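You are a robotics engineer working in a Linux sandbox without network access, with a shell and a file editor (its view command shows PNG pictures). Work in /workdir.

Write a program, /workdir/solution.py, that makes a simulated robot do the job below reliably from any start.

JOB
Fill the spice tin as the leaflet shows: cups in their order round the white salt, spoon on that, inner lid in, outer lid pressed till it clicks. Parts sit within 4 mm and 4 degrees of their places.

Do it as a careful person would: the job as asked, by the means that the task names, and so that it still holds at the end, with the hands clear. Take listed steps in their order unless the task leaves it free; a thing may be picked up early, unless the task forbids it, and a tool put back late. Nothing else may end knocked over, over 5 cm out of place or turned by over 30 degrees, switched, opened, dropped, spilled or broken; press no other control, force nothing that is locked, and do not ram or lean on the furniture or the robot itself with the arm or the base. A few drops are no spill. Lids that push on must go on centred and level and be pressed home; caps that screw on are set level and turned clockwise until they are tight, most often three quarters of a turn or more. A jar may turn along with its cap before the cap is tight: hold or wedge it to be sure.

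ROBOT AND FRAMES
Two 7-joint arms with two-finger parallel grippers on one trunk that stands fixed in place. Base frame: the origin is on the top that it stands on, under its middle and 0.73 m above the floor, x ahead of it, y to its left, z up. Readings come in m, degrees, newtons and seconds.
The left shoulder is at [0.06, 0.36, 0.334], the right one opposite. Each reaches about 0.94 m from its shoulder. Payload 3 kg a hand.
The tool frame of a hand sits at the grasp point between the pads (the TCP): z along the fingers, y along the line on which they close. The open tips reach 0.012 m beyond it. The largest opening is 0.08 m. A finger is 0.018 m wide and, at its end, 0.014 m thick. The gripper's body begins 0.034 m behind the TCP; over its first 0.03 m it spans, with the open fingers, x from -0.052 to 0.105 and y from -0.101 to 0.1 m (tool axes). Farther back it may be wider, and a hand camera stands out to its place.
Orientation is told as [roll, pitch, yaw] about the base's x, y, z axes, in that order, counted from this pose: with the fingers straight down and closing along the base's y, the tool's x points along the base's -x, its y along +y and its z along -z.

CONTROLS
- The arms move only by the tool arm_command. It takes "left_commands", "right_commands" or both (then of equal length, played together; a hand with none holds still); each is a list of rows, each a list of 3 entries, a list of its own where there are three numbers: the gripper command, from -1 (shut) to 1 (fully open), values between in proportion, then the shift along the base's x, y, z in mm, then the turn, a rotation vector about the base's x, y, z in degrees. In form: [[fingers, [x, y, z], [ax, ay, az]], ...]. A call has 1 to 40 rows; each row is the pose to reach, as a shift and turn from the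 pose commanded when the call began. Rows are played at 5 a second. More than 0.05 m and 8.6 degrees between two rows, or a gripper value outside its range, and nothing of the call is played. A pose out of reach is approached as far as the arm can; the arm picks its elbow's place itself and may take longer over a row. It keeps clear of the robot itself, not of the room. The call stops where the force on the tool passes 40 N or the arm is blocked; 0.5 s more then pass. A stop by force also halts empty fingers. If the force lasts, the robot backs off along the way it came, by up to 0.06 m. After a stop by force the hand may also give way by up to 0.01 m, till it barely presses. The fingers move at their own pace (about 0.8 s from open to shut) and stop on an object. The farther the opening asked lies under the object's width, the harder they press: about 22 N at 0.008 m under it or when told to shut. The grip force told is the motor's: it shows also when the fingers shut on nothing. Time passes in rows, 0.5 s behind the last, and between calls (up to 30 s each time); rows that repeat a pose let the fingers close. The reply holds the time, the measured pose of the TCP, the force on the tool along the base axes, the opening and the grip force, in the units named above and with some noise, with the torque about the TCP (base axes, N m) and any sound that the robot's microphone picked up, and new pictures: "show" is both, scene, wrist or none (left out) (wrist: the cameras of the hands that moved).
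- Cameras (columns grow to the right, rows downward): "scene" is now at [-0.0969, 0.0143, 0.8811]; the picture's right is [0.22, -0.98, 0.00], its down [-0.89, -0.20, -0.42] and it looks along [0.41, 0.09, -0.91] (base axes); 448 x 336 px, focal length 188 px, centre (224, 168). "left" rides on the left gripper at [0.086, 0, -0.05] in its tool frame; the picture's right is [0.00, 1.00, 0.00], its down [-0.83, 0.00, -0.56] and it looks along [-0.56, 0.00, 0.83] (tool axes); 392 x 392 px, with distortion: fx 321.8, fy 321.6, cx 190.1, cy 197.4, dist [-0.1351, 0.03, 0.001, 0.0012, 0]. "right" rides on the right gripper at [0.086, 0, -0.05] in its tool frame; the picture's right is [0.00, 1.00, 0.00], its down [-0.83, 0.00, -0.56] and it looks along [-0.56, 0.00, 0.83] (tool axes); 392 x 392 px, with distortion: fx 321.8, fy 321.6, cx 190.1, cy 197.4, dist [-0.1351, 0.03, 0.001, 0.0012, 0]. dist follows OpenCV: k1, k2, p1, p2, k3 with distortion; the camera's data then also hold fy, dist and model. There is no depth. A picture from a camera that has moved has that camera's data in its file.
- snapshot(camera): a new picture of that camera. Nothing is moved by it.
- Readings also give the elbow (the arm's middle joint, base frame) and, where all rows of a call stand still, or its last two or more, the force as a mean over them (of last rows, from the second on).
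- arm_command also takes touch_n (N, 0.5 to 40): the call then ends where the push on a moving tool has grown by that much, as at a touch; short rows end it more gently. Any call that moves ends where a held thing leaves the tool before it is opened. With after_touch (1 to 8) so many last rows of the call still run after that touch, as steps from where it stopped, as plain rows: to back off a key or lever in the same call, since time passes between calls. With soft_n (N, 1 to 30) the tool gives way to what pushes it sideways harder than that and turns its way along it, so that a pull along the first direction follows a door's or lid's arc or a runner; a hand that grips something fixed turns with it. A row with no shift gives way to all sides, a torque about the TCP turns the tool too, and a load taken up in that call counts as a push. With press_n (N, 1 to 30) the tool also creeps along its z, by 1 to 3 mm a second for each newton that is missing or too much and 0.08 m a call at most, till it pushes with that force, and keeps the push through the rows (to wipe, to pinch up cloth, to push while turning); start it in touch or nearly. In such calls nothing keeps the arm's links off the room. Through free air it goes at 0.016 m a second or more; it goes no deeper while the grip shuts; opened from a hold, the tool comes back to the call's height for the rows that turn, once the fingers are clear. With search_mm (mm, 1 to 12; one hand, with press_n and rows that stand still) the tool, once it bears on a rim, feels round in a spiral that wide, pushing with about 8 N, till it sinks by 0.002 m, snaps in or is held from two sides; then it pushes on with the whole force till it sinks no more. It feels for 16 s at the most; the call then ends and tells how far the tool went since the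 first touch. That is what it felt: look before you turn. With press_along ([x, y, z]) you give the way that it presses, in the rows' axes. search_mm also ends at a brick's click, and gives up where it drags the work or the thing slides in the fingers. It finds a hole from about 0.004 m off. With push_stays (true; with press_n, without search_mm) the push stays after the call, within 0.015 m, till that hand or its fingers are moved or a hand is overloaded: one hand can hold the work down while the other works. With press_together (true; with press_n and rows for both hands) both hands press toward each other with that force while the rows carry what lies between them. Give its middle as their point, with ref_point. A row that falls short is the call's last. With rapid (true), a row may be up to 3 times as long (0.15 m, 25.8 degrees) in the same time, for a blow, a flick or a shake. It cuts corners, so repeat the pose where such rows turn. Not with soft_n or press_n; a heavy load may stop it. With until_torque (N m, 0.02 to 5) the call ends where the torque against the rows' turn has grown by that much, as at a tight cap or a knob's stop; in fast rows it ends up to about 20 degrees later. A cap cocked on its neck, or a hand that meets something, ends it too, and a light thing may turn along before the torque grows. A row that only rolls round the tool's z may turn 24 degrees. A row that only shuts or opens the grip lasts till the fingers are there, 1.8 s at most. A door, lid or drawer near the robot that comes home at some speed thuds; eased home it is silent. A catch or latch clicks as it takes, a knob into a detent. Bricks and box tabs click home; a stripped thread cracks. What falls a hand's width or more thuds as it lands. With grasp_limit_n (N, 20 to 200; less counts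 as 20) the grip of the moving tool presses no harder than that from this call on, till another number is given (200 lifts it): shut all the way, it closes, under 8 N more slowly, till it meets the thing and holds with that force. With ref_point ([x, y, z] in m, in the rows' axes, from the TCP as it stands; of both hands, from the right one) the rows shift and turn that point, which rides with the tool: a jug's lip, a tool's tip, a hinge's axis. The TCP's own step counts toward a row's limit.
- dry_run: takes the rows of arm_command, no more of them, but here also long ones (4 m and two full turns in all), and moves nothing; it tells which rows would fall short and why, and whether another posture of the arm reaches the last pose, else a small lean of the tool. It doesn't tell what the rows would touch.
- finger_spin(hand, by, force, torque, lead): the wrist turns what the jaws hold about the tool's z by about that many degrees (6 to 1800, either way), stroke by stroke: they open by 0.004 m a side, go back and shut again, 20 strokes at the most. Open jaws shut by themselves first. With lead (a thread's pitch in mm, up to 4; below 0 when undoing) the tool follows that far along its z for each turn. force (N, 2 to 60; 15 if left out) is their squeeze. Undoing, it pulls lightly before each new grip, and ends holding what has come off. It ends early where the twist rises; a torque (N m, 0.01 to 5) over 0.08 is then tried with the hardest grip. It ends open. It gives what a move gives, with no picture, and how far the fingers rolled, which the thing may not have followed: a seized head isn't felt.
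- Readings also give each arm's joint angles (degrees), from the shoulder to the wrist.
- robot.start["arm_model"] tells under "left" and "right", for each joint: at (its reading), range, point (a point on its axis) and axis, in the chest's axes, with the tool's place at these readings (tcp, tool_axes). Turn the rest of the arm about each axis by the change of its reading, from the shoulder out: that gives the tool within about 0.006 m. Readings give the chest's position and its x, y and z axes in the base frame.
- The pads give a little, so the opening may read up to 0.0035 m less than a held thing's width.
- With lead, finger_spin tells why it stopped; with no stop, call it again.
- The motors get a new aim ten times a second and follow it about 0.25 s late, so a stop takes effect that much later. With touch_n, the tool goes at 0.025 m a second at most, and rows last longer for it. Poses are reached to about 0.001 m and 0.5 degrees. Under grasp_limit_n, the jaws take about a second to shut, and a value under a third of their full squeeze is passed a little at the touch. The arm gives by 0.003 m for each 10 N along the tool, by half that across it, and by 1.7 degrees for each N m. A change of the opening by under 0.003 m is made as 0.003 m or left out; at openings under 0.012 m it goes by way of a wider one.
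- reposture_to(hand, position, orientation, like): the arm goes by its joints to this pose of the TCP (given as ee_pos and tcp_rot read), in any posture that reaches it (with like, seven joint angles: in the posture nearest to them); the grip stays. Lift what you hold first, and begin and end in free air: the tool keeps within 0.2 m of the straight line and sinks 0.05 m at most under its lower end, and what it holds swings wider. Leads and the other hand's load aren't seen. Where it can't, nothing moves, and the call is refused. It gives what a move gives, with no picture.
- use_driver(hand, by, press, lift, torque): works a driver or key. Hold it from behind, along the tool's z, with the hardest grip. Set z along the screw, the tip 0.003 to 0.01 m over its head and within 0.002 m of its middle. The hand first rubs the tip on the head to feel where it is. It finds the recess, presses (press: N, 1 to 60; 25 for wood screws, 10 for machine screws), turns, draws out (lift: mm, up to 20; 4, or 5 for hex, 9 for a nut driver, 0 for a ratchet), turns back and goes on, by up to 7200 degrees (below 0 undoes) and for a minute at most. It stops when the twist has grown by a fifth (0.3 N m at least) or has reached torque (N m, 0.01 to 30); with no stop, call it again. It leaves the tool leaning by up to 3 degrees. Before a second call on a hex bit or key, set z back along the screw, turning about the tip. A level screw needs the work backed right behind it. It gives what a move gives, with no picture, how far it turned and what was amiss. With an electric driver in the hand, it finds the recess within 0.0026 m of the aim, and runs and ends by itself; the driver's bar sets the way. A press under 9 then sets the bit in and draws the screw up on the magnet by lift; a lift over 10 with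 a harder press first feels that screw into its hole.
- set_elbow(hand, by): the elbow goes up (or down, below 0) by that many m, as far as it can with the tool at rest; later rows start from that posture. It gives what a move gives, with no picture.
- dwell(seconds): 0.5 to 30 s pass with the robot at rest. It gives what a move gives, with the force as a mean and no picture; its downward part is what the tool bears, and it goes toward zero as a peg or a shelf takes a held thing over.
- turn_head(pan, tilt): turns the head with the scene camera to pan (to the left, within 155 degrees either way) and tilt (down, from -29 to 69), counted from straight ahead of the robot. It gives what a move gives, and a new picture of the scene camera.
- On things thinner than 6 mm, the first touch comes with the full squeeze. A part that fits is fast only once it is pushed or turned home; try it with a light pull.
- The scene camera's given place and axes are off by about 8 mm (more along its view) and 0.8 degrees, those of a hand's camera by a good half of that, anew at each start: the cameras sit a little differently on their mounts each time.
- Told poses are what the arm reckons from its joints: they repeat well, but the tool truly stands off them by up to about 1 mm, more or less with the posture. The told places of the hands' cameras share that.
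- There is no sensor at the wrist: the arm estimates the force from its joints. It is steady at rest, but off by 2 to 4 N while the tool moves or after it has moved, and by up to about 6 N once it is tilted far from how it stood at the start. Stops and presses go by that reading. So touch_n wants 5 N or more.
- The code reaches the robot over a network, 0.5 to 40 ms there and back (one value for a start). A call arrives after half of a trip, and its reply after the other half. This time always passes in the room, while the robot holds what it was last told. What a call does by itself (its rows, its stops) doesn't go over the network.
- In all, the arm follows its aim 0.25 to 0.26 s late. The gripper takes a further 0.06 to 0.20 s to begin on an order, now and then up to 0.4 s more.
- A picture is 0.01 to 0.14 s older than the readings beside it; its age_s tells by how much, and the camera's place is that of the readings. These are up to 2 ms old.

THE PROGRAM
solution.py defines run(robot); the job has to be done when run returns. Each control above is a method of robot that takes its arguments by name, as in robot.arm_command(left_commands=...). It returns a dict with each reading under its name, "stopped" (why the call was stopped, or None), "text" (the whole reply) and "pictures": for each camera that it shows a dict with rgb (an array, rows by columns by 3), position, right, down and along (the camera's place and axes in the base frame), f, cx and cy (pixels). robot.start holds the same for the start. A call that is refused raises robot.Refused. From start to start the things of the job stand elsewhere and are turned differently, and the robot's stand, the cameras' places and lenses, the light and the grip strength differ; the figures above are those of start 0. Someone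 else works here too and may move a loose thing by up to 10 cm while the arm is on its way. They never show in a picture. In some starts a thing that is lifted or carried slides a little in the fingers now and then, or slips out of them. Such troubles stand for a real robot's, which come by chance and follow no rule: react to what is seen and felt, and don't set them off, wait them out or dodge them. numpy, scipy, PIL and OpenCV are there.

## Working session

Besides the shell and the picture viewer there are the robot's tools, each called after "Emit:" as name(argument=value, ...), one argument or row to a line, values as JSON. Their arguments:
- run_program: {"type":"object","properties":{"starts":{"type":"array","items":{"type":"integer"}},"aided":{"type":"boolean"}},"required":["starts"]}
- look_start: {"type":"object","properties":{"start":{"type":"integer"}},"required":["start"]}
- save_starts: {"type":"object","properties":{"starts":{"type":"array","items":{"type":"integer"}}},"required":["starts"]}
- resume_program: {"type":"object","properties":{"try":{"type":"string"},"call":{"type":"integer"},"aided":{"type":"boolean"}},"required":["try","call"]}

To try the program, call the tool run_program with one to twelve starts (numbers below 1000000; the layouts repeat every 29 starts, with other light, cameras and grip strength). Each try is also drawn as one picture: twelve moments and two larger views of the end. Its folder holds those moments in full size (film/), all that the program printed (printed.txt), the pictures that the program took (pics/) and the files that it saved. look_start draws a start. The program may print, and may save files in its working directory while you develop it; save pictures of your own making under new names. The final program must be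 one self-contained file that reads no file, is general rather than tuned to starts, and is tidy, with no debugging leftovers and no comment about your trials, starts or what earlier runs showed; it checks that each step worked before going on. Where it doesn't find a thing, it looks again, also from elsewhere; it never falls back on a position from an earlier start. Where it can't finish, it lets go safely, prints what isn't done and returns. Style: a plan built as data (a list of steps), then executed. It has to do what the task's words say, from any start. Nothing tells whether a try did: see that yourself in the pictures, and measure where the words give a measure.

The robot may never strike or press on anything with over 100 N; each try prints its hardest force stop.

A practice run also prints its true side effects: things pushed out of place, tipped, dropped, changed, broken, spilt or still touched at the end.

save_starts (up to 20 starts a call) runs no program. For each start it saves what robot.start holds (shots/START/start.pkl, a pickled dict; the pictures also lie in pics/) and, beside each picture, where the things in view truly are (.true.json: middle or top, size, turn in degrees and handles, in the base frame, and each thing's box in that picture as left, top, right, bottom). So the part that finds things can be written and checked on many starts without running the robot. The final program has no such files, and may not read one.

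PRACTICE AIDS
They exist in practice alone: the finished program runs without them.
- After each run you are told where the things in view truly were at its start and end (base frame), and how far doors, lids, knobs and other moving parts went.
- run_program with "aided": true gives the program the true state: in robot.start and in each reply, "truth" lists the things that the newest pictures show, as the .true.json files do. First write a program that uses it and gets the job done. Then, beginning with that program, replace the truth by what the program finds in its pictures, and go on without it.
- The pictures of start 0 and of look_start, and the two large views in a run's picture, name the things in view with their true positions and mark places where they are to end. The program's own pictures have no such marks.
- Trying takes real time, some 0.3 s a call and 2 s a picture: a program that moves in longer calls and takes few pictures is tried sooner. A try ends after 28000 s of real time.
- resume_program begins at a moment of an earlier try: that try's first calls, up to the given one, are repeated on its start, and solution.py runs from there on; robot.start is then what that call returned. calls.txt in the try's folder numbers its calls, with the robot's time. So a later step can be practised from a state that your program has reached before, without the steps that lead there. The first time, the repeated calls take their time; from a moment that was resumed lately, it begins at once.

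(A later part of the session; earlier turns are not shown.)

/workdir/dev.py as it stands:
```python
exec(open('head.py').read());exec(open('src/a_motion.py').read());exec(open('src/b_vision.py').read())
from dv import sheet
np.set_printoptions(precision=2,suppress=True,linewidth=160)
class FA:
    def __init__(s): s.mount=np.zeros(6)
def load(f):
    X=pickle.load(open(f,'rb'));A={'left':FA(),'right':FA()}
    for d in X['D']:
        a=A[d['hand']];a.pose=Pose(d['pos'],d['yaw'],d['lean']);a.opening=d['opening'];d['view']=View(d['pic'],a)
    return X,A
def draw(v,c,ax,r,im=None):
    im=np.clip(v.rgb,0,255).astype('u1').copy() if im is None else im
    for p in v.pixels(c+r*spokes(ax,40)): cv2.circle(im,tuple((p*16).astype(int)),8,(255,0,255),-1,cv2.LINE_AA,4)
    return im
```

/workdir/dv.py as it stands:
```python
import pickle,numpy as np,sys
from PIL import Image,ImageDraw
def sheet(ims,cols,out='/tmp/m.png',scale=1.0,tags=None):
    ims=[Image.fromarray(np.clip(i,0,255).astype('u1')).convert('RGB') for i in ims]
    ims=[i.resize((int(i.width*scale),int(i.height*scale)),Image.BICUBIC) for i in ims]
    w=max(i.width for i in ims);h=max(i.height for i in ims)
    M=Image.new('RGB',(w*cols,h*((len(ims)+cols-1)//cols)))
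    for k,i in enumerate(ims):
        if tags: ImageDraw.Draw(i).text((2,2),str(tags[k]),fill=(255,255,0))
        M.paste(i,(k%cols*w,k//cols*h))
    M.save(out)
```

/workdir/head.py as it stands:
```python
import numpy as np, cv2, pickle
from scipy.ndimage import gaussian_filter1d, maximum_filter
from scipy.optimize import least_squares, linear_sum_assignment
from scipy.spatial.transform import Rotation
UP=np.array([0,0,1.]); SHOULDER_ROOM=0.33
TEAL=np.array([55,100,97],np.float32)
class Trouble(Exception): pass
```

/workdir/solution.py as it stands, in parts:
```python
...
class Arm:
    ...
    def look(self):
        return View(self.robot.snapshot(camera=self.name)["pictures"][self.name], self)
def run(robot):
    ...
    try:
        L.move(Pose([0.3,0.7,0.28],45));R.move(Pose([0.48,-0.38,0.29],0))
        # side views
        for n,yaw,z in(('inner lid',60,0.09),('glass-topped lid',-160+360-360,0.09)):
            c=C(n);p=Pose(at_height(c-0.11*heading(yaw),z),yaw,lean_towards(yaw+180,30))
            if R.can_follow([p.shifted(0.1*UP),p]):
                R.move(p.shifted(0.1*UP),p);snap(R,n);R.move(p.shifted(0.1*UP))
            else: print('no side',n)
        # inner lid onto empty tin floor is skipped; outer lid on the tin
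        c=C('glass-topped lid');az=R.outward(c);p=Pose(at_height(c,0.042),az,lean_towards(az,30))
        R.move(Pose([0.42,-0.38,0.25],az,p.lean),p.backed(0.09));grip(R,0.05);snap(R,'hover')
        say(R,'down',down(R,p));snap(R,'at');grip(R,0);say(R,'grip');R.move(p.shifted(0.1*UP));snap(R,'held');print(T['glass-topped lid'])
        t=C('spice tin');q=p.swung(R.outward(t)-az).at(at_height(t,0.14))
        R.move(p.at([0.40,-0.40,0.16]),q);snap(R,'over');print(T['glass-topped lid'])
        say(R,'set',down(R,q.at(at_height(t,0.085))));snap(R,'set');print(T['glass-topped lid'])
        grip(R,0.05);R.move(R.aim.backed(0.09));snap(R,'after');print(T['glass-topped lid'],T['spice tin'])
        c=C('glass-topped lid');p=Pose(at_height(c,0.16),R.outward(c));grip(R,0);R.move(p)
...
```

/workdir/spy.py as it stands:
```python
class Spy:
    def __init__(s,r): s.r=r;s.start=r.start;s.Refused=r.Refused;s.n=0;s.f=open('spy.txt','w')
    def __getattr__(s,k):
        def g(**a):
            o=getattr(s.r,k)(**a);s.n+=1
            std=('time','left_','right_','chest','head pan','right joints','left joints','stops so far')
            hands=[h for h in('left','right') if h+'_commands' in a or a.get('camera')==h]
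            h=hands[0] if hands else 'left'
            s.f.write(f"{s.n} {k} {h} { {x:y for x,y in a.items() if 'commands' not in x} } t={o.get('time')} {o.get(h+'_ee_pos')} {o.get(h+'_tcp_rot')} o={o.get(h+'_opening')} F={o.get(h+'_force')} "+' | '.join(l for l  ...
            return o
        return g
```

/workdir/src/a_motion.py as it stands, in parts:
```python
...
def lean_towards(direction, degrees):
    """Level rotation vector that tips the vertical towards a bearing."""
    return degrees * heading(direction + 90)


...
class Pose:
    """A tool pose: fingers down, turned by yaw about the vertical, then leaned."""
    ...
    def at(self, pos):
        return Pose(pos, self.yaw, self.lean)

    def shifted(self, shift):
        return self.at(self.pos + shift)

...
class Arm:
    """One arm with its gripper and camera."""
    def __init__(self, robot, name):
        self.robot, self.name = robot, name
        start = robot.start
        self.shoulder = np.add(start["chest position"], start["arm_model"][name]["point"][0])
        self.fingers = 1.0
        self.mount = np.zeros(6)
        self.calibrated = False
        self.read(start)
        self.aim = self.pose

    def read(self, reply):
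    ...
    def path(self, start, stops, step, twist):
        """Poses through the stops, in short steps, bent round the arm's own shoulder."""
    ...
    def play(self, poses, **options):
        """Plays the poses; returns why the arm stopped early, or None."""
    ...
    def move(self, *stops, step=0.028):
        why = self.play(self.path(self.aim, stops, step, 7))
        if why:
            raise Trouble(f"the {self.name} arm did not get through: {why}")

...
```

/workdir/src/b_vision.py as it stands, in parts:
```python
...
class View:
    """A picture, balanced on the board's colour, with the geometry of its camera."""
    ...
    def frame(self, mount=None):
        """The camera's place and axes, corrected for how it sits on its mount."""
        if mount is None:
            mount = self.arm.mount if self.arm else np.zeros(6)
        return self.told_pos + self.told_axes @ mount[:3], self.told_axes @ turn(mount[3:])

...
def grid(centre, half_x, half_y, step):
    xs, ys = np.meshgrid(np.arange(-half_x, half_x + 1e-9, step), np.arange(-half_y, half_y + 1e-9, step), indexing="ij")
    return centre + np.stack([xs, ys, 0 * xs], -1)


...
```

```bash
cd /workdir && grep -n heard runs/011_start1/spy.txt | cut -c1-200; cat > exp2.py <<'E'
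def run(robot):
    robot=Spy(robot)
    R=Arm(robot,'right')
    for lean in(45,55,65,75,85):
        p=Pose([0.26,-0.45,0.10],-5,lean_towards(-5,lean));R.move(p.shifted([0,0,0.05]),p)
        print(lean,R.play(R.path(R.aim,[p.at([0.26,-0.45,0.0])],0.002,3),touch_n=6),R.pose.pos);R.play(R.path(R.aim,[p],0.02,5))
E
python3 - <<'E'
s=open('src/a_motion.py').read()
s=s.replace('''        self.shoulder = np.add(start["chest position"], start["arm_model"][name]["point"][0])''','''        self.shoulder = np.add(start["chest position"], start["arm_model"][name]["point"][0]) if "arm_model" in start else np.array([0.06, 0.36 if name == "left" else -0.36, 0.334])''')
open('/tmp/a.py','w').write(s)
E
cat head.py spy.py /tmp/a.py exp2.py > solution.py; python3 - <<'E'
from dev import *
X,A=load('runs/011_start1/data.pkl')
d=X['D'][-1];e=X['D'][0]
sheet([d['pic']['rgb'][120:300,100:300]*1.3,e['pic']['rgb'][150:330,90:290]],2,'/tmp/m.png',4)
E
```

```text
21:21 arm_command right {} t=46.0 [0.3458, -0.1201, 0.1027] [-0.1, 30.2, 39.7] o=0.0502 F=[-1.5, -0.2, 0.0] heard: snap
```

Emit:
resume_program(
  try="runs/011_start1",
  call=37,
)

```text
start 1: the program ran to its end; ended at 124 s after 15 calls; force stops 0; side effects: none; picture: runs/012_start1/film.png
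truly, at the start (base frame, m): spice tin middle [0.346, -0.12, 0.047], turned -90.0 degrees; salt cup middle [0.176, 0.04, 0.031], turned -25.0 degrees; turmeric cup middle [0.146, -0.057, 0.027], turned -114.0 degrees; nigella cup middle [0.513, 0.203, 0.031], turned 75.0 degrees; chilli cup middle [0.332, 0.021, 0.031], turned 78.0 degrees; fennel cup middle [0.251, 0.115, 0.031], turned -90.0 degrees; rock salt cup middle [0.351, 0.129, 0.031], turned 165.0 degrees; cumin cup middle [0.166, 0.166, 0.031], turned -37.0 degrees; spice spoon middle [0.251, 0.205, 0.025], turned -90.0 degrees; inner lid middle [0.443, -0.312, 0.023], turned -90.0 degrees; glass-topped lid middle [0.266, -0.405, 0.031], turned -90.0 degrees; spice tin leaflet middle [0.648, -0.122, 0.133], turned -90.0 degrees; teal styling board middle [0.351, -0.12, 0.006], turned -90.0 degrees
truly, at the end (base frame, m): spice tin middle [0.347, -0.119, 0.047], turned -90.0 degrees; salt cup middle [0.176, 0.04, 0.031], turned -25.0 degrees; turmeric cup middle [0.146, -0.057, 0.027], turned -114.0 degrees; nigella cup middle [0.513, 0.203, 0.031], turned 75.0 degrees; chilli cup middle [0.332, 0.021, 0.031], turned 78.0 degrees; fennel cup middle [0.251, 0.115, 0.031], turned -90.0 degrees; rock salt cup middle [0.351, 0.129, 0.031], turned 165.0 degrees; cumin cup middle [0.166, 0.166, 0.031], turned -37.0 degrees; spice spoon middle [0.251, 0.205, 0.025], turned -90.0 degrees; inner lid middle [0.443, -0.312, 0.023], turned -90.0 degrees; glass-topped lid middle [0.346, -0.119, 0.092], turned -38.0 degrees; teal styling board middle [0.351, -0.12, 0.006], turned -90.0 degrees; red towel middle [0.271, 0.378, 0.025], its own corners [[0.364, 0.306, 0.001], [0.257, 0.398, 0.001], [0.221, 0.312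, 0.001], [0.352, 0.422, 0.001]], 21% lying open
45 stopped in row 38 (right hand): the force on the tool changed by as much as was asked; the commanded pose now lies on the row's line, as far along as the tool got [ 0.2605 -0.4494  0.0276]
55 stopped in row 37 (right hand): the force on the tool changed by as much as was asked; the commanded pose now lies on the row's line, as far along as the tool got [ 0.26   -0.4507  0.0293]
65 stopped in row 32 (right hand): the force on the tool changed by as much as was asked; the commanded pose now lies on the row's line, as far along as the tool got [ 0.2605 -0.4494  0.0401]
75 stopped in row 26 (right hand): the force on the tool changed by as much as was asked; the commanded pose now lies on the row's line, as far along as the tool got [ 0.2598 -0.4498  0.051 ]
85 stopped in row 22 (right hand): the force on the tool changed by as much as was asked; the commanded pose now lies on the row's line, as far along as the tool got [ 0.2601 -0.4502  0.0604]
```

View /tmp/m.png

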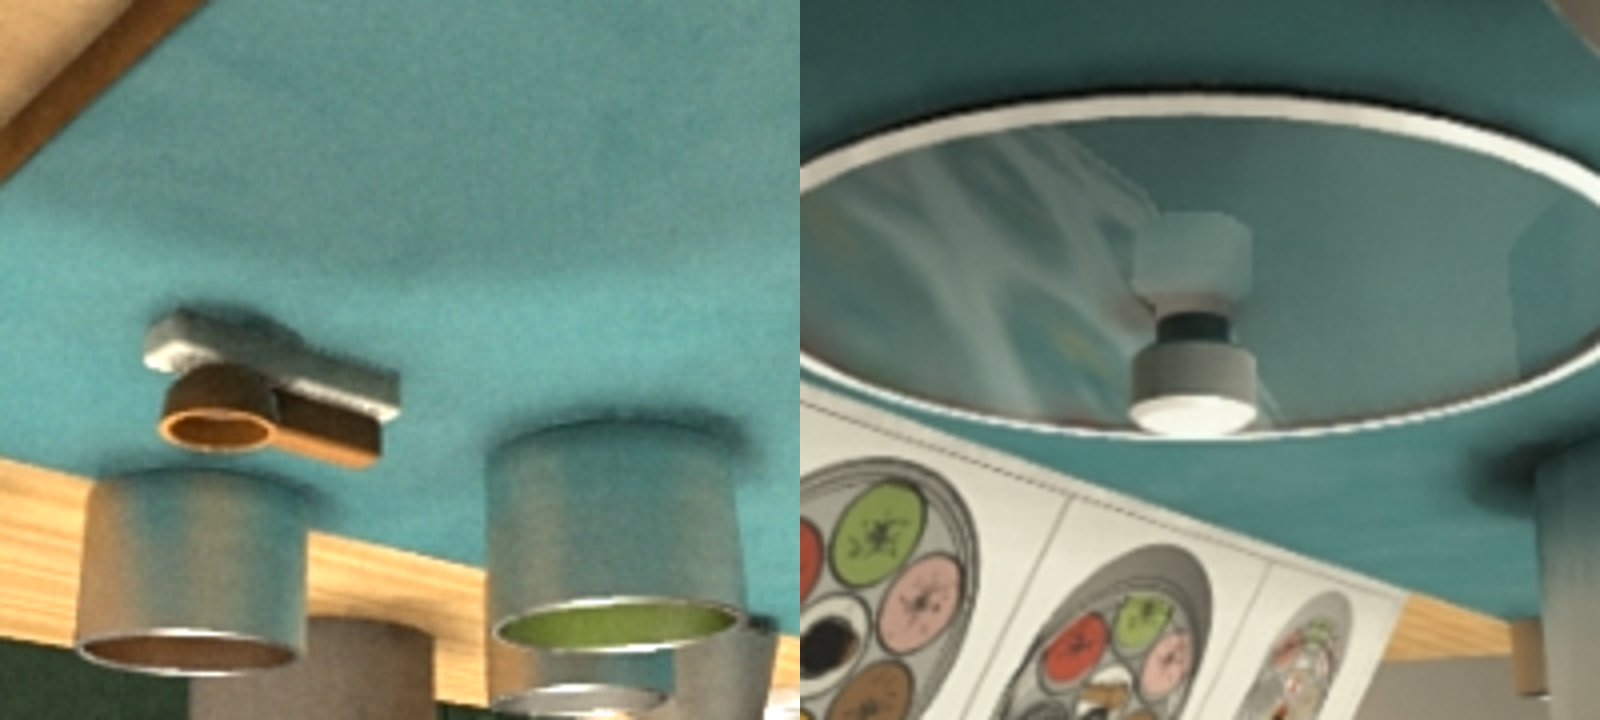

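```bash
cd /workdir && cat > src/0_head.py <<'E'
"""Fills the spice tin: seven cups, the spoon, the inner lid and the outer lid.

Lengths are in metres and angles in degrees, in the base frame. Things are found with the hand cameras.
A part that can't be taken from straight above is first set down where it can.
"""
from collections import namedtuple

import cv2
import numpy as np
from scipy.ndimage import gaussian_filter1d, maximum_filter
from scipy.optimize import least_squares, linear_sum_assignment
from scipy.spatial.transform import Rotation

UP = np.array([0.0, 0.0, 1.0])

# The leaflet: the bearing of each cup from the salt, and where the spoon's bowl points.
CUP_BEARINGS = {"salt": None, "turmeric": 0, "nigella": -60, "chilli": -120, "fennel": 180, "rock salt": 120, "cumin": 60}
CUP_CIRCLE = 0.0565
SPOON_BEARING = 90

# Outline: (radius, depth under the top) of each step of a part. Seat: height of its top over the tin's foot.
Shape = namedtuple("Shape", "height outline seat")
TIN = Shape(0.070, [(0.0875, 0.0)], 0.070)
CUP = Shape(0.038, [(0.027, 0.0)], 0.040)
SPOON = Shape(0.010, [(0.026, 0.0)], 0.037)
INNER_LID = Shape(0.021, [(0.082, 0.018), (0.009, 0.0)], 0.061)
OUTER_LID = Shape(0.037, [(0.0915, 0.023), (0.016, 0.0)], 0.098)

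BOARD_TOP = 0.012
BOARD_HALF = np.array([0.19, 0.39])
LEAFLET_SLOPE, LEAFLET_HALF_WIDTH = 1.39, 0.24
TEAL = np.array([55, 100, 97], np.float32)

SHOULDER_ROOM = 0.33
TRAVEL_HEIGHT = 0.17
HOVER = 0.085


class Trouble(Exception):
    """A step did not go as it should."""


class Blocked(Trouble):
    """There is no clear way to a part just now."""


E
cat > src/a_motion.py <<'E'
# ---------------------------------------------------------------- poses and arms

def turn(vector):
    """Rotation matrix of a rotation vector."""
    return Rotation.from_rotvec(vector, degrees=True).as_matrix()


def heading(degrees):
    return np.array([np.cos(np.radians(degrees)), np.sin(np.radians(degrees)), 0.0])


def bearing(vector):
    return np.degrees(np.arctan2(vector[1], vector[0]))


def wrap(angle, about=0.0):
    return about + (angle - about + 180) % 360 - 180


def gap(a, b):
    """Level distance between two points."""
    return float(np.hypot(a[0] - b[0], a[1] - b[1]))


def at_height(point, z):
    return np.array([point[0], point[1], z])


def tilt(axis):
    return float(np.degrees(np.arccos(np.clip(axis[2], -1, 1))))


def lean_towards(direction, degrees):
    """Level rotation vector that tips the vertical towards a bearing."""
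    return degrees * heading(direction + 90)


def lean_of(axis):
    """Level rotation vector that takes the vertical to an axis."""
    return lean_towards(bearing(axis), tilt(axis))


class Pose:
    """A tool pose: fingers down, turned by yaw about the vertical, then leaned."""

    def __init__(self, pos, yaw=0.0, lean=(0.0, 0.0, 0.0)):
        self.pos, self.yaw, self.lean = np.array(pos, float), float(yaw), np.array(lean, float)
        self.rot = turn(self.lean) @ turn(self.yaw * UP)
        self.axes = self.rot * [-1, 1, -1]

    @staticmethod
    def of(pos, rot, near_yaw):
        lean = lean_of(rot[:, 2])
        return Pose(pos, wrap(bearing((turn(lean).T @ rot)[:, 0]), near_yaw), lean)

    def at(self, pos):
        return Pose(pos, self.yaw, self.lean)

    def shifted(self, shift):
        return self.at(self.pos + shift)

    def backed(self, distance):
        return self.shifted(-distance * self.axes[:, 2])

    def swung(self, degrees):
        return Pose(self.pos, self.yaw + degrees, turn(degrees * UP) @ self.lean)

    def blend(self, other, share):
        yaw = self.yaw + share * (other.yaw - self.yaw)
        first, last = self.swung(yaw - self.yaw), other.swung(yaw - other.yaw)
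        return Pose(self.pos + share * (other.pos - self.pos), yaw, first.lean + share * (last.lean - first.lean))


class Arm:
    """One arm with its gripper and camera."""

    def __init__(self, robot, name):
        self.robot, self.name = robot, name
        start = robot.start
        self.shoulder = np.add(start["chest position"], start["arm_model"][name]["point"][0])
        self.mount = np.zeros(6)
        self.held = None
        self.snaps = 0
        self.read(start)
        self.aim, self.width = self.pose, self.opening

    def read(self, reply):
        pos = np.array(reply[self.name + "_ee_pos"])
        rot = Rotation.from_euler("xyz", reply[self.name + "_tcp_rot"], degrees=True).as_matrix()
        self.pose = Pose.of(pos, rot, self.outward(pos))
        self.opening = reply[self.name + "_opening"]
        self.snaps += any(line.startswith("heard") and ("snap" in line or "click" in line)
                          for line in reply.get("text", "").splitlines())

    def outward(self, point):
        return bearing(point - self.shoulder)

    def reach(self, point):
        return gap(point, self.shoulder)

    def suits(self, pose):
        """A quick guess at whether the arm can take a pose."""
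        wrist = pose.backed(0.21).pos
        return 0.285 < self.reach(wrist) < 0.77 and abs(pose.yaw - self.outward(pose.pos)) < 100

    def gate(self, pose):
        """The way in to a pose: above the things and clear of the shoulder."""
        pos = pose.pos + max(0, SHOULDER_ROOM - self.reach(pose.pos)) * heading(self.outward(pose.pos))
        return pose.at(at_height(pos, max(pos[2], TRAVEL_HEIGHT)))

    def route(self, start, goal):
        return [self.gate(start), self.gate(goal), goal]

    def path(self, stops, step, twist):
        """Poses through the stops, in short steps, bent round the arm's own shoulder."""
        poses, start = [], self.aim
        for stop in stops:
            least = min(self.reach(start.pos), self.reach(stop.pos), SHOULDER_ROOM)
            swing = abs(stop.yaw - start.yaw) + np.linalg.norm(stop.lean - start.swung(stop.yaw - start.yaw).lean)
            count = int(max(1, np.ceil(np.linalg.norm(stop.pos - start.pos) / step), np.ceil(swing / twist)))
            for k in range(1, count + 1):
                pose = start.blend(stop, k / count)
                poses.append(pose.shifted(max(0, least - self.reach(pose.pos)) * heading(self.outward(pose.pos))))
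            start = stop
        return poses

    def rows(self, poses):
        rows, last = [], np.zeros(3)
        fingers = float(np.clip(self.width / 0.04 - 1, -1, 1))
        for pose in poses:
            vector = Rotation.from_matrix(pose.rot @ self.aim.rot.T).as_rotvec(degrees=True)
            other = vector * (1 - 360 / max(np.linalg.norm(vector), 1e-6))
            last = min(vector, other, key=lambda v: np.linalg.norm(v - last))
            rows.append([fingers, (1000 * (pose.pos - self.aim.pos)).tolist(), last.tolist()])
        return {self.name + "_commands": rows}

    def can_follow(self, stops):
        return "every row is in reach" in self.robot.dry_run(**self.rows(self.path(stops, 0.15, 45)[:40]))["text"]

    def play(self, poses, **options):
        """Plays the poses; returns why the arm stopped early, or None."""
        for first in range(0, len(poses), 40):
            part = poses[first:first + 40]
            reply = self.robot.arm_command(**self.rows(part), **options)
            self.read(reply)
            self.aim = part[-1]
            if reply["stopped"] or np.linalg.norm(self.aim.pos - self.pose.pos) > 0.002:
                self.aim = self.pose
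            if reply["stopped"]:
                return reply["stopped"]
        return None

    def move(self, *stops):
        """Moves through free air."""
        why = self.play(self.path(stops, 0.022 if self.held else 0.03, 6))
        if not why and self.aim is self.pose and np.linalg.norm(stops[-1].pos - self.pose.pos) < 0.02:
            why = self.play(self.path(stops[-1:], 0.01, 3))
        if why or np.linalg.norm(stops[-1].pos - self.pose.pos) > 0.003:
            raise Trouble(f"the {self.name} arm did not get through: {why or 'the pose is out of reach'}")

    def travel(self, goal):
        self.move(*self.route(self.aim, goal))

    def feel(self, goal, step=0.002):
        """Moves slowly towards a pose; tells whether it touched something on the way."""
        return self.play(self.path([goal], step, 2), touch_n=6) is not None

    def set_jaws(self, width):
        self.width = width
        self.play([self.aim] * 3)

    def look(self):
        reply = self.robot.snapshot(camera=self.name)
        self.read(reply)
        return View(reply["pictures"][self.name], self)


E
cat > src/c_plan.py <<'E'
# ---------------------------------------------------------------- parts and grips

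class Thing:
    """A part: the middle of its top, its axis and, for the spoon, the bearing of its bowl."""

    def __init__(self, name, shape):
        self.name, self.shape = name, shape
        self.top, self.axis, self.yaw = None, UP, 0.0

    def distance(self, points):
        """How far each point stays from the thing."""
        local = points - self.top
        height = local @ self.axis
        radial = np.sqrt(np.maximum((local * local).sum(-1) - height * height, 0))
        if self.shape is TIN:
            return np.maximum(np.abs(radial - TIN.outline[0][0]), height)
        return np.min([np.maximum(radial - radius, height + depth) for radius, depth in self.shape.outline], axis=0)


# Approach, hold, release: openings to ask for. Size: the openings that tell of a good hold.
# Depth: of the fingertips under the part's top. Along: of the grip from the spoon's middle, towards its bowl.
# Yaws: the turns that suit the spoon, from its own. Leans: of the tool from the part's axis.
Grip = namedtuple("Grip", "approach hold release size depth along yaws leans")
INSIDE_CUP = Grip(0.0, 0.032, 0.008, (0.019, 0.027), 0.0114, 0.0, None, [0])
ROUND_CUP = Grip(0.072, 0.0, 0.068, (0.048, 0.058), 0.022, 0.0, None, [0, -22, -11, 11, 22, 31, 39, 46, 52, 57, 62])
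SPOON_HANDLE = Grip(0.025, 0.0, 0.0135, (0.004, 0.012), 0.008, -0.006, [0, 180], [0])
SPOON_ENDS = Grip(0.06, 0.0, 0.056, (0.038, 0.047), 0.0085, 0.0, [90, -90], [0, 10, 20, 27, 34, 41, 48])
INNER_KNOB = Grip(0.036, 0.0, 0.028, (0.012, 0.02), 0.0155, 0.0, None, [0, 10, 20, 28])
OUTER_KNOB = Grip(0.052, 0.0, 0.046, (0.025, 0.035), 0.0215, 0.0, None, [0, 10, 20, 28, 35, 42, 49])


def grasp_pose(thing, grip, yaw, lean):
    """The tool pose for a grip, leaned about the line on which the jaws close."""
    tip = 0.012 * np.cos(np.radians(lean)) + 0.009 * abs(np.sin(np.radians(lean)))
    rot = turn(lean_of(thing.axis)) @ Pose(thing.top, yaw, lean_towards(yaw, lean)).rot
    return Pose.of(thing.top + (tip - grip.depth) * thing.axis + grip.along * heading(thing.yaw), rot, yaw)


def carried(pose, thing, place, swing=0.0):
    """The tool pose that stands a thing, now held at a pose, upright at a place."""
    change = turn(swing * UP) @ turn(-lean_of(thing.axis))
    return Pose.of(place + change @ (pose.pos - thing.top), change @ pose.rot, pose.yaw + swing)


def lifted(pose):
    return pose.shifted(0.03 * UP).backed(0.03)


def block(xs, ys, zs):
    sides = [np.linspace(low, high, int((high - low) / 0.016) + 2) for low, high in (xs, ys, zs)]
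    return np.stack(np.meshgrid(*sides), -1).reshape(-1, 3)


def finger_points(opening):
    """Points of both fingers, in the tool's axes."""
    half = opening / 2
    finger = np.vstack([block((-0.009, 0.009), (half, half + 0.0145), (-0.008, 0.012)),
                        block((-0.01, 0.01), (half, half + 0.02), (-0.02, -0.02)),
                        block((-0.011, 0.011), (half, half + 0.027), (-0.033, -0.033))])
    return np.vstack([finger, finger * [1, -1, 1]])


HAND_POINTS = np.vstack([block((-0.03, 0.105), (-0.101, 0.101), (-0.034, -0.034)),
                         block((-0.053, 0.105), (-0.101, 0.101), (-0.046, -0.046)),
                         block((-0.053, -0.053), (-0.101, 0.101), (-0.11, -0.046)),
                         block((-0.06, -0.06), (-0.06, 0.06), (-0.26, -0.11))])


E
cat > src/d_job.py <<'E'
# ---------------------------------------------------------------- the job

Move = namedtuple("Move", "arm grip yaw lean")


class Job:
    """What is known of the table, and the steps that work on it."""

    def __init__(self, robot):
        self.robot = robot
        self.left, self.right = self.arms = Arm(robot, "left"), Arm(robot, "right")
        self.parks = {self.left: Pose([0.3, 0.7, 0.28], 45), self.right: Pose([0.48, -0.38, 0.29], 0)}
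        self.board = None
        self.tin = Thing("tin", TIN)
        self.cups = [Thing(name, CUP) for name in CUP_BEARINGS]
        self.spoon, self.rest = Thing("spoon", SPOON), Thing("spoon rest", SPOON)
        self.inner_lid, self.outer_lid = Thing("inner lid", INNER_LID), Thing("outer lid", OUTER_LID)
        self.parts = self.cups + [self.spoon, self.inner_lid, self.outer_lid]
        self.clicked = False

    # Where things belong

    def place_of(self, part):
        place = self.tin.top + (part.shape.seat - TIN.height) * UP
        slot = CUP_BEARINGS.get(part.name)
        return place if slot is None else place + CUP_CIRCLE * heading(slot)

    def in_tin(self, part):
        return part.top is not None and gap(part.top, self.tin.top) < 0.075

    def in_place(self, part):
        if part.top is None:
            return False
        miss = part.top - self.place_of(part)
        turned = abs(wrap(part.yaw - SPOON_BEARING)) if part is self.spoon else 0
        return np.hypot(*miss[:2]) < 0.003 and abs(miss[2]) < 0.004 and tilt(part.axis) < 4 and turned < 3.5

    # Choosing a move

    def park(self, arm):
        if gap(arm.aim.pos, self.parks[arm].pos) > 0.01:
            arm.travel(self.parks[arm])

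    def use(self, arm):
        self.park(self.right if arm is self.left else self.left)
        return arm

    def room(self, poses, opening, part):
        """The least distance from the hand, at these poses, to anything but the part."""
        fingers = np.vstack([pose.pos + finger_points(opening) @ pose.axes.T for pose in poses])
        hand = np.vstack([pose.pos + HAND_POINTS @ pose.axes.T for pose in poses])
        beyond = hand - self.board
        leaflet = np.maximum((beyond[:, 2] - LEAFLET_SLOPE * (beyond[:, 0] - BOARD_HALF[0])) / np.hypot(1, LEAFLET_SLOPE),
                             np.abs(beyond[:, 1]) - LEAFLET_HALF_WIDTH)
        points = np.vstack([hand, fingers])
        others = [thing for thing in self.parts + [self.tin]
                  if thing is not part and thing.top is not None and not (self.in_tin(thing) and thing is not self.tin)]
        return min([leaflet.min(), 0.008 + hand[:, 2].min() - BOARD_TOP] + [thing.distance(points).min() for thing in others])

    def moves(self, part, grip, margin):
        """The ways to take a part that keep a margin to other things, the plainest first."""
        found = []
        for arm in self.arms:
            outward = arm.outward(part.top)
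            yaws = outward + np.arange(-90, 91, 15) if grip.yaws is None else wrap(part.yaw + np.array(grip.yaws), outward)
            for yaw in yaws:
                for lean in grip.leans:
                    pose = grasp_pose(part, grip, yaw, lean)
                    if not arm.suits(pose):
                        continue
                    room = self.room([pose, pose.backed(HOVER / 2), pose.backed(HOVER)], max(grip.approach, grip.size[1]), part)
                    if room >= margin:
                        cost = (np.linalg.norm(pose.lean) + 0.08 * abs(yaw - outward) - 600 * min(room, 0.02)
                                + 40 * arm.reach(part.top))
                        found.append((cost, Move(arm, grip, yaw, lean)))
        return [move for _, move in sorted(found, key=lambda entry: entry[0])]

    def choose(self, part, grip, margin, goal_for):
        """The first move that the arm can follow from taking the part to setting it down, and that last pose."""
        refused = dict.fromkeys(self.arms, 0)
        for move in self.moves(part, grip, margin):
            arm, pose = move.arm, grasp_pose(part, grip, move.yaw, move.lean)
            goal = goal_for(arm, pose) if refused[arm] < 12 else None
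            if goal is None:
                continue
            stops = (self.use(arm).route(arm.aim, pose.backed(HOVER)) + [pose, lifted(pose)]
                     + arm.route(lifted(pose), goal.shifted(0.05 * UP)) + [goal])
            if arm.can_follow(stops):
                return move, goal
            refused[arm] += 1
        return None, None

    def tin_goal(self, part, arm, pose):
        """The tool pose that sets a part in its place."""
        place = self.place_of(part)
        outward = arm.outward(place)
        slot = CUP_BEARINGS.get(part.name)
        if part is self.spoon:
            swings = [wrap(SPOON_BEARING - part.yaw + pose.yaw, outward) - pose.yaw]
            place = place + 0.001 * heading(SPOON_BEARING)
        elif slot is not None:
            swings = sorted(wrap(np.array([slot, slot + 180]), outward) - pose.yaw, key=lambda s: abs(s + pose.yaw - outward))
        else:
            swings = outward - pose.yaw + np.array([0, -40, 40, -80, 80])
        goals = (carried(pose, part, place, swing) for swing in swings)
        return next((goal for goal in goals if arm.suits(goal) and self.room([goal], 0.023, part) > 0), None)

    def free_goal(self, part, grip, margin, arm, pose):
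        """The tool pose that sets a part down on the board, where it can be taken from straight above."""
        best, best_score = None, -np.inf
        others = [thing for thing in self.parts + [self.tin, self.rest] if thing is not part and thing.top is not None]
        for spot in grid(self.board, *(BOARD_HALF - 0.05), 0.028).reshape(-1, 3):
            place = at_height(spot, BOARD_TOP + part.shape.height)
            free = min(gap(place, thing.top) - thing.shape.outline[0][0] for thing in others) - part.shape.outline[0][0]
            if free < 0.025 or not 0.34 < self.left.reach(place) < 0.56 or spot[0] > self.board[0] + 0.1:
                continue
            swings = ([wrap(SPOON_BEARING - part.yaw)] if part is self.spoon
                      else arm.outward(place) - pose.yaw + np.array([0, -45, 45]))
            for swing in swings:
                goal = carried(pose, part, place, swing)
                if arm.suits(goal):
                    room = self.room([goal, goal.backed(HOVER / 2)], grip.approach, part)
                    score = min(room, 0.02) + 0.3 * min(free, 0.06) - 0.02 * gap(place, part.top)
                    if room >= margin and score > best_score:
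                        best, best_score = goal, score
        return best

    # Taking and setting down

    def take(self, part, move):
        arm, grip = self.use(move.arm), move.grip
        arm.width = grip.approach
        arm.travel(grasp_pose(part, grip, move.yaw, move.lean).backed(HOVER))
        self.confirm(part, arm)
        pose = grasp_pose(part, grip, move.yaw, move.lean)
        touched = arm.feel(pose.backed(0.03), 0.005) or arm.feel(pose)
        if touched and np.linalg.norm(arm.pose.pos - pose.pos) > 0.003:
            raise Trouble(f"the hand met something on its way to the {part.name}")
        self.confirm_under(part, arm)
        arm.set_jaws(grip.hold)
        arm.held = (part, grip, arm.pose)
        self.check_hold(arm)
        self.note_hold(part, arm)
        arm.move(arm.aim.shifted(0.015 * UP))
        self.check_hold(arm)
        arm.move(lifted(pose))
        self.check_hold(arm)

    def check_hold(self, arm):
        """Checks that the part is still in the fingers, and moves it along with them."""
        part, grip, before = arm.held
        if not grip.size[0] < arm.opening < grip.size[1]:
            raise Trouble(f"the {part.name} is not in the fingers")
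        change = arm.pose.rot @ before.rot.T
        part.top, part.axis = arm.pose.pos + change @ (part.top - before.pos), change @ part.axis
        part.yaw = bearing(change @ heading(part.yaw))
        arm.held = (part, grip, arm.pose)

    def lower(self, arm, goal):
        """Lowers the held part till it rests. Where it lands on a rim, it is tried a little to each side."""
        nudges = [np.zeros(3)] + [size * heading(60 * k + size * 15000) for size in (0.0012, 0.0024) for k in range(6)]
        for nudge in nudges:
            target = goal.shifted(nudge)
            if nudge.any():
                above = arm.pose.pos[2] + 0.004
                arm.move(arm.aim.at(at_height(arm.aim.pos, above)), target.at(at_height(target.pos, above)))
            arm.feel(target.shifted(-0.005 * UP))
            self.check_hold(arm)
            if arm.pose.pos[2] < goal.pos[2] + 0.003:
                return
        raise Trouble(f"the {arm.held[0].name} does not go down into its place")

    def let_go(self, arm):
        _, grip, _ = arm.held
        arm.set_jaws(grip.release)
        arm.held = None
        arm.move(arm.aim.shifted(0.012 * UP), arm.aim.shifted(0.012 * UP).backed(HOVER - 0.012))

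    def set_out(self, part, grip, margin):
        """Moves a part to a free spot on the board."""
        move, goal = self.choose(part, grip, margin, lambda arm, pose: self.free_goal(part, grip, margin, arm, pose))
        if move is None:
            raise Blocked(f"there is no clear way to the {part.name}")
        arm, pose = move.arm, grasp_pose(part, grip, move.yaw, move.lean)
        place = goal.pos + goal.rot @ pose.rot.T @ (part.top - pose.pos)
        self.take(part, move)
        arm.travel(goal.shifted(0.05 * UP))
        self.check_hold(arm)
        self.see_held(part, arm)
        self.lower(arm, carried(arm.pose, part, place))
        self.let_go(arm)
        self.see_again(part, arm)

    def bring(self, part, grip, margin):
        """Takes a part and lowers it into its place; returns the arm, which still holds it, or None if none can."""
        move, goal = self.choose(part, grip, margin, lambda arm, pose: self.tin_goal(part, arm, pose))
        if move is None:
            return None
        arm = move.arm
        self.take(part, move)
        arm.travel(goal.at(at_height(goal.pos, self.tin.top[2] + 0.016 + part.shape.height + goal.pos[2] - self.place_of(part)[2])))
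        self.check_hold(arm)
        self.see_held(part, arm)
        self.confirm(self.tin, arm)
        goal = self.tin_goal(part, arm, arm.pose)
        if goal is None:
            raise Trouble(f"the {part.name} lies askew in the fingers")
        arm.move(goal.at(at_height(goal.pos, arm.aim.pos[2])))
        self.lower(arm, goal)
        return arm

    def finish(self, part, arm):
        self.let_go(arm)
        self.see_again(part, arm)
        if not self.in_place(part):
            raise Trouble(f"the {part.name} does not sit in its place")

    # The steps

    def put_in(self, part, margin):
        """Puts a cup or the spoon in, by way of a free spot if it can't be taken from above where it is."""
        fine_grip, coarse_grip = (INSIDE_CUP, ROUND_CUP) if part.shape is CUP else (SPOON_HANDLE, SPOON_ENDS)
        arm = self.bring(part, fine_grip, 0.002) if tilt(part.axis) < 6 else None
        if arm is None:
            self.set_out(part, coarse_grip, margin)
            arm = self.bring(part, fine_grip, 0.002)
        if arm is None:
            raise Blocked(f"there is no clear way to the {part.name}")
        self.finish(part, arm)

    def put_inner_lid(self, lid, margin):
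        arm = self.bring(lid, INNER_KNOB, margin)
        if arm is None:
            raise Blocked("there is no clear way to the inner lid")
        self.finish(lid, arm)

    def put_outer_lid(self, lid, margin):
        snaps = sum(arm.snaps for arm in self.arms)
        arm = self.bring(lid, OUTER_KNOB, margin)
        if arm is None:
            raise Blocked("there is no clear way to the outer lid")
        for force in (12, 20, 30):
            arm.play([arm.aim] * 10, press_n=force, press_along=[0, 0, -1])
            self.clicked = sum(arm.snaps for arm in self.arms) > snaps
            if self.clicked:
                break
        self.finish(lid, arm)
        if not self.clicked:
            raise Trouble("the outer lid did not click")

    def make_safe(self):
        """Sets down what is still held and takes both hands away."""
        for arm in self.arms:
            if arm.held:
                part, grip, _ = arm.held
                if grip.size[0] < arm.opening < grip.size[1]:
                    arm.feel(arm.aim.at(at_height(arm.aim.pos, 0.012)))
                self.let_go(arm)
            elif arm.aim.pos[2] < 0.12:
                arm.move(arm.aim.backed(HOVER))


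Step = namedtuple("Step", "action part")


def build_plan(job):
    """The stages of the job in their order. Within a stage, a blocked step waits for the others."""
    return [[Step(job.put_in, cup) for cup in job.cups],
            [Step(job.put_in, job.spoon)],
            [Step(job.put_inner_lid, job.inner_lid)],
            [Step(job.put_outer_lid, job.outer_lid)]]


def do_next(steps):
    """Does the first step that has a clear way, with ample room if there is one such."""
    for margin in (0.012, 0.003):
        for step in steps:
            try:
                return step.action(step.part, margin)
            except Blocked as blocked:
                reason = blocked
    raise reason


def run(robot):
    job = Job(robot)
    job.prepare()
    troubles = 0
    for stage in build_plan(job):
        while troubles < 3:
            steps = [step for step in stage if not job.in_place(step.part)]
            if not steps:
                break
            try:
                do_next(steps)
            except Trouble as trouble:
                print("Trouble:", trouble)
                troubles += 1
                job.make_safe()
                job.survey()
    for arm in job.arms:
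        job.park(arm)
    print("Not done:", [part.name for part in job.parts if not job.in_place(part)])
E
cat > aided.py <<'E'


# ---- practice only
import pickle
exec(SPY)
D=[];TRUTH={}
NAMES={'tin':'spice tin','spoon':'spice spoon','inner lid':'inner lid','outer lid':'glass-topped lid','spoon rest':'spoon rest'}
def note(*a): open('log.txt','a').write(' '.join(str(x) for x in a)+'\n')
def snap(job,a,tag,name=None):
    r=a.robot.snapshot(camera=a.name);a.read(r)
    TRUTH.update({t['name']:t for t in r['truth']})
    D.append(dict(tag=tag,name=name,hand=a.name,pic=r['pictures'][a.name],pos=a.pose.pos,yaw=a.pose.yaw,lean=a.pose.lean,opening=a.opening,truth=dict(TRUTH),n=a.robot.n,seen=[t['name'] for t in r['truth']]))
def tell(job,th):
    t=TRUTH.get(NAMES.get(th.name,th.name+' cup'))
    if not t: return
    c=np.array(t['centre']);th.axis=UP
    if t['tilt']>3:
        d=c-job.board
        th.axis=turn(lean_towards(180 if c[0]<0.175 else 90*np.sign(d[1]),t['tilt']))@UP
    th.top=c+th.axis*th.shape.height/2
    th.yaw=t['yaw']+180
class Aided(Job):
    def prepare(s):
        TRUTH.update({t['name']:t for t in s.robot.start['truth']})
        for a in s.arms: s.park(a)
        r=s.robot.snapshot(camera='scene');TRUTH.update({t['name']:t for t in r['truth']});s.scene=r['pictures']['scene'];SC.append(s.scene)
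        s.board=at_height(TRUTH['teal styling board']['centre'],0) if 'teal styling board' in TRUTH else at_height(TRUTH['inner lid']['centre'],0)+[-0.092,0.192,0]
        tell(s,s.tin)
        for a in(s.right,s.left):
            s.use(a);c=s.tin.top;az=a.outward(c)
            for dy,back,lean,off in((-80,0.09,0,0.0),(-45,0.19,15,0.03),(0,0.07,25,0),(0,0.2,0,-0.04),(40,0.13,20,-0.03),(85,0.12,0,0.02)):
                p=Pose(c+off*heading(az+dy+90),az+dy,lean_towards(az+dy,lean)).backed(back)
                if a.can_follow(a.route(a.aim,p)): a.travel(p);snap(s,a,'calib')
                else: note('no calib',a.name,dy,back,lean)
        s.survey()
    def survey(s):
        for a,dys in((s.right,(-0.14,-0.30)),(s.left,(0.01,0.14,0.27,0.40))):
            s.use(a);a.width=0.08
            for dy in dys: a.travel(Pose([0.40,s.board[1]+dy,0.29],0,lean_towards(0,40)));snap(s,a,'survey')
        for th in s.parts+[s.tin,s.rest]: tell(s,th)
    def diff(s,tag,th,a):
        old=th.top;oa=th.axis;snap(s,a,tag,th.name);tell(s,th)
        note(a.robot.n,tag,th.name,a.name,(1000*(th.top-old)).round(1),'tilt',round(tilt(th.axis)),'yaw',round(th.yaw) if th is s.spoon else '', 'miss',(1000*(th.top-s.place_of(th))).round(1) if tag=='again' and s.in_tin(th) else '')
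        return np.linalg.norm(th.top-old),old,oa
    def confirm(s,th,a):
        if s.diff('confirm',th,a)[0]>0.01: raise Trouble(th.name+' moved')
    def confirm_under(s,th,a):
        if s.diff('under',th,a)[0]>0.005: raise Trouble(th.name+' moved')
    def note_hold(s,th,a): s.diff('hold',th,a)
    def see_held(s,th,a):
        d,old,oa=s.diff('held',th,a);th.axis=oa
        if d<0.002: th.top=old
    def see_again(s,th,a): s.diff('again',th,a);tell(s,s.tin)
    def take(s,part,move):
        note('TAKE',part.name,move.arm.name,'yaw',round(move.yaw),'lean',move.lean,'hold',move.grip.size);Job.take(s,part,move)
Job0=Job;run0=run;SC=[]
Aided.take0=Job0.take
def _take(s,part,move):
    note('TAKE',part.name,move.arm.name,'yaw',round(move.yaw),'lean',move.lean,'hold',move.grip.size);Job0.take(s,part,move)
Aided.take=_take
Job=Aided
def run(robot):
    try: run0(Spy(robot))
    finally: pickle.dump(dict(start=SC[0] if SC else None,D=D),open('data.pkl','wb'))
E
cat > mk.sh <<'E'
#!/bin/bash
cat src/0_head.py src/a_motion.py src/b_vision.py src/c_plan.py src/d_job.py > solution.py
if [ "$1" != "" ]; then sed 's/^exec(SPY)$//' $1 | cat spy.py - >> solution.py; fi
python3 -m pyflakes solution.py 2>/dev/null; python3 -c "import ast;ast.parse(open('solution.py').read())"
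E
chmod +x mk.sh; ./mk.sh aided.py
```

```text
(no output)
```

Emit:
run_program(
  starts=[1],
  aided=true,
)

```text
start 1: the program crashed; ended at 10 s after 6 calls; force stops 0; side effects: none; picture: runs/013_start1/film.png
truly, at the start (base frame, m): spice tin middle [0.346, -0.12, 0.047], turned -90.0 degrees; salt cup middle [0.176, 0.04, 0.031], turned -25.0 degrees; turmeric cup middle [0.146, -0.057, 0.027], turned -114.0 degrees; nigella cup middle [0.513, 0.203, 0.031], turned 75.0 degrees; chilli cup middle [0.332, 0.021, 0.031], turned 78.0 degrees; fennel cup middle [0.251, 0.115, 0.031], turned -90.0 degrees; rock salt cup middle [0.351, 0.129, 0.031], turned 165.0 degrees; cumin cup middle [0.166, 0.166, 0.031], turned -37.0 degrees; spice spoon middle [0.251, 0.205, 0.025], turned -90.0 degrees; inner lid middle [0.443, -0.312, 0.023], turned -90.0 degrees; glass-topped lid middle [0.266, -0.405, 0.031], turned -90.0 degrees; spice tin leaflet middle [0.648, -0.122, 0.133], turned -90.0 degrees; teal styling board middle [0.351, -0.12, 0.006], turned -90.0 degrees
truly, at the end (base frame, m): spice tin middle [0.346, -0.12, 0.047], turned -90.0 degrees; salt cup middle [0.176, 0.04, 0.031], turned -25.0 degrees; turmeric cup middle [0.146, -0.057, 0.027], turned -114.0 degrees; nigella cup middle [0.513, 0.203, 0.031], turned 75.0 degrees; chilli cup middle [0.332, 0.021, 0.031], turned 78.0 degrees; fennel cup middle [0.251, 0.115, 0.031], turned -90.0 degrees; rock salt cup middle [0.351, 0.129, 0.031], turned 165.0 degrees; cumin cup middle [0.166, 0.166, 0.031], turned -37.0 degrees; spice spoon middle [0.251, 0.205, 0.025], turned -90.0 degrees; inner lid middle [0.443, -0.312, 0.023], turned -90.0 degrees; glass-topped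 lid middle [0.266, -0.405, 0.031], turned -90.0 degrees; teal styling board middle [0.351, -0.12, 0.006], turned -90.0 degrees; spice tin leaflet middle [0.648, -0.122, 0.133], turned -90.0 degrees; red towel middle [0.271, 0.378, 0.025], its own corners [[0.364, 0.306, 0.001], [0.257, 0.398, 0.001], [0.221, 0.312, 0.001], [0.352, 0.422, 0.001]], 21% lying open
Traceback (most recent call last):
  File "solution.py", line 840, in run
    try: run0(Spy(robot))
         ~~~~^^^^^^^^^^^^
  File "solution.py", line 750, in run
    job.prepare()
    ~~~~~~~~~~~^^
  File "solution.py", line 810, in prepare
    if a.can_follow(a.route(a.aim,p)): a.travel(p);snap(s,a,'calib')
                                                   ~~~~^^^^^^^^^^^^^
  File "solution.py", line 787, in snap
    r=a.robot.snapshot(camera=a.name);a.read(r)
                                      ~~~~~~^^^
  File "solution.py", line 134, in read
    pos = np.array(reply[self.name + "_ee_pos"])
                   ~~~~~^^^^^^^^^^^^^^^^^^^^^^^
KeyError: 'right_ee_pos'
```

```bash
cd /workdir && python3 - <<'E'
s=open('src/a_motion.py').read()
s=s.replace('''        reply = self.robot.snapshot(camera=self.name)
        self.read(reply)
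        return View(reply["pictures"][self.name], self)''','''        return View(self.robot.snapshot(camera=self.name)["pictures"][self.name], self)''')
open('src/a_motion.py','w').write(s)
s=open('aided.py').read().replace(";a.read(r)","");open('aided.py','w').write(s)
E
./mk.sh aided.py
```

```text
(no output)
```

Emit:
run_program(
  starts=[1],
  aided=true,
)

```text
start 1: the program ran to its end; ended at 531 s after 289 calls; force stops 0; side effects: none; picture: runs/014_start1/film.png
truly, at the start (base frame, m): spice tin middle [0.346, -0.12, 0.047], turned -90.0 degrees; salt cup middle [0.176, 0.04, 0.031], turned -25.0 degrees; turmeric cup middle [0.146, -0.057, 0.027], turned -114.0 degrees; nigella cup middle [0.513, 0.203, 0.031], turned 75.0 degrees; chilli cup middle [0.332, 0.021, 0.031], turned 78.0 degrees; fennel cup middle [0.251, 0.115, 0.031], turned -90.0 degrees; rock salt cup middle [0.351, 0.129, 0.031], turned 165.0 degrees; cumin cup middle [0.166, 0.166, 0.031], turned -37.0 degrees; spice spoon middle [0.251, 0.205, 0.025], turned -90.0 degrees; inner lid middle [0.443, -0.312, 0.023], turned -90.0 degrees; glass-topped lid middle [0.266, -0.405, 0.031], turned -90.0 degrees; spice tin leaflet middle [0.648, -0.122, 0.133], turned -90.0 degrees; teal styling board middle [0.351, -0.12, 0.006], turned -90.0 degrees
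truly, at the end (base frame, m): spice tin middle [0.339, -0.114, 0.047], turned -87.0 degrees; salt cup middle [0.339, -0.116, 0.035], turned -24.0 degrees; turmeric cup middle [0.395, -0.112, 0.035], turned 21.0 degrees; nigella cup middle [0.369, -0.162, 0.035], turned 34.0 degrees; chilli cup middle [0.314, -0.165, 0.035], turned 27.0 degrees; fennel cup middle [0.283, -0.118, 0.035], turned -35.0 degrees; rock salt cup middle [0.312, -0.064, 0.035], turned -177.0 degrees; cumin cup middle [0.166, 0.166, 0.031], turned -37.0 degrees; spice spoon middle [0.251, 0.205, 0.025], turned -90.0 degrees; inner lid middle [0.443, -0.312, 0.023], turned -90.0 degrees; glass-topped lid middle [0.266, -0.405, 0.031], turned -90.0 degrees; spice tin leaflet middle [0.648, -0.122, 0.133], turned -90.0 degrees; teal styling board middle [0.351, -0.12, 0.006], turned -90.0 degrees; red towel middle [0.271, 0.378, 0.025], its own corners [[0.364, 0.306, 0.001], [0.257, 0.398, 0.001], [0.221, 0.312, 0.001], [0.352, 0.422, 0.001]], 21% lying open
Trouble: the turmeric does not sit in its place
Trouble: the rock salt does not sit in its place
Trouble: turmeric moved
Not done: ['chilli', 'fennel', 'cumin', 'spoon', 'inner lid', 'outer lid']
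```

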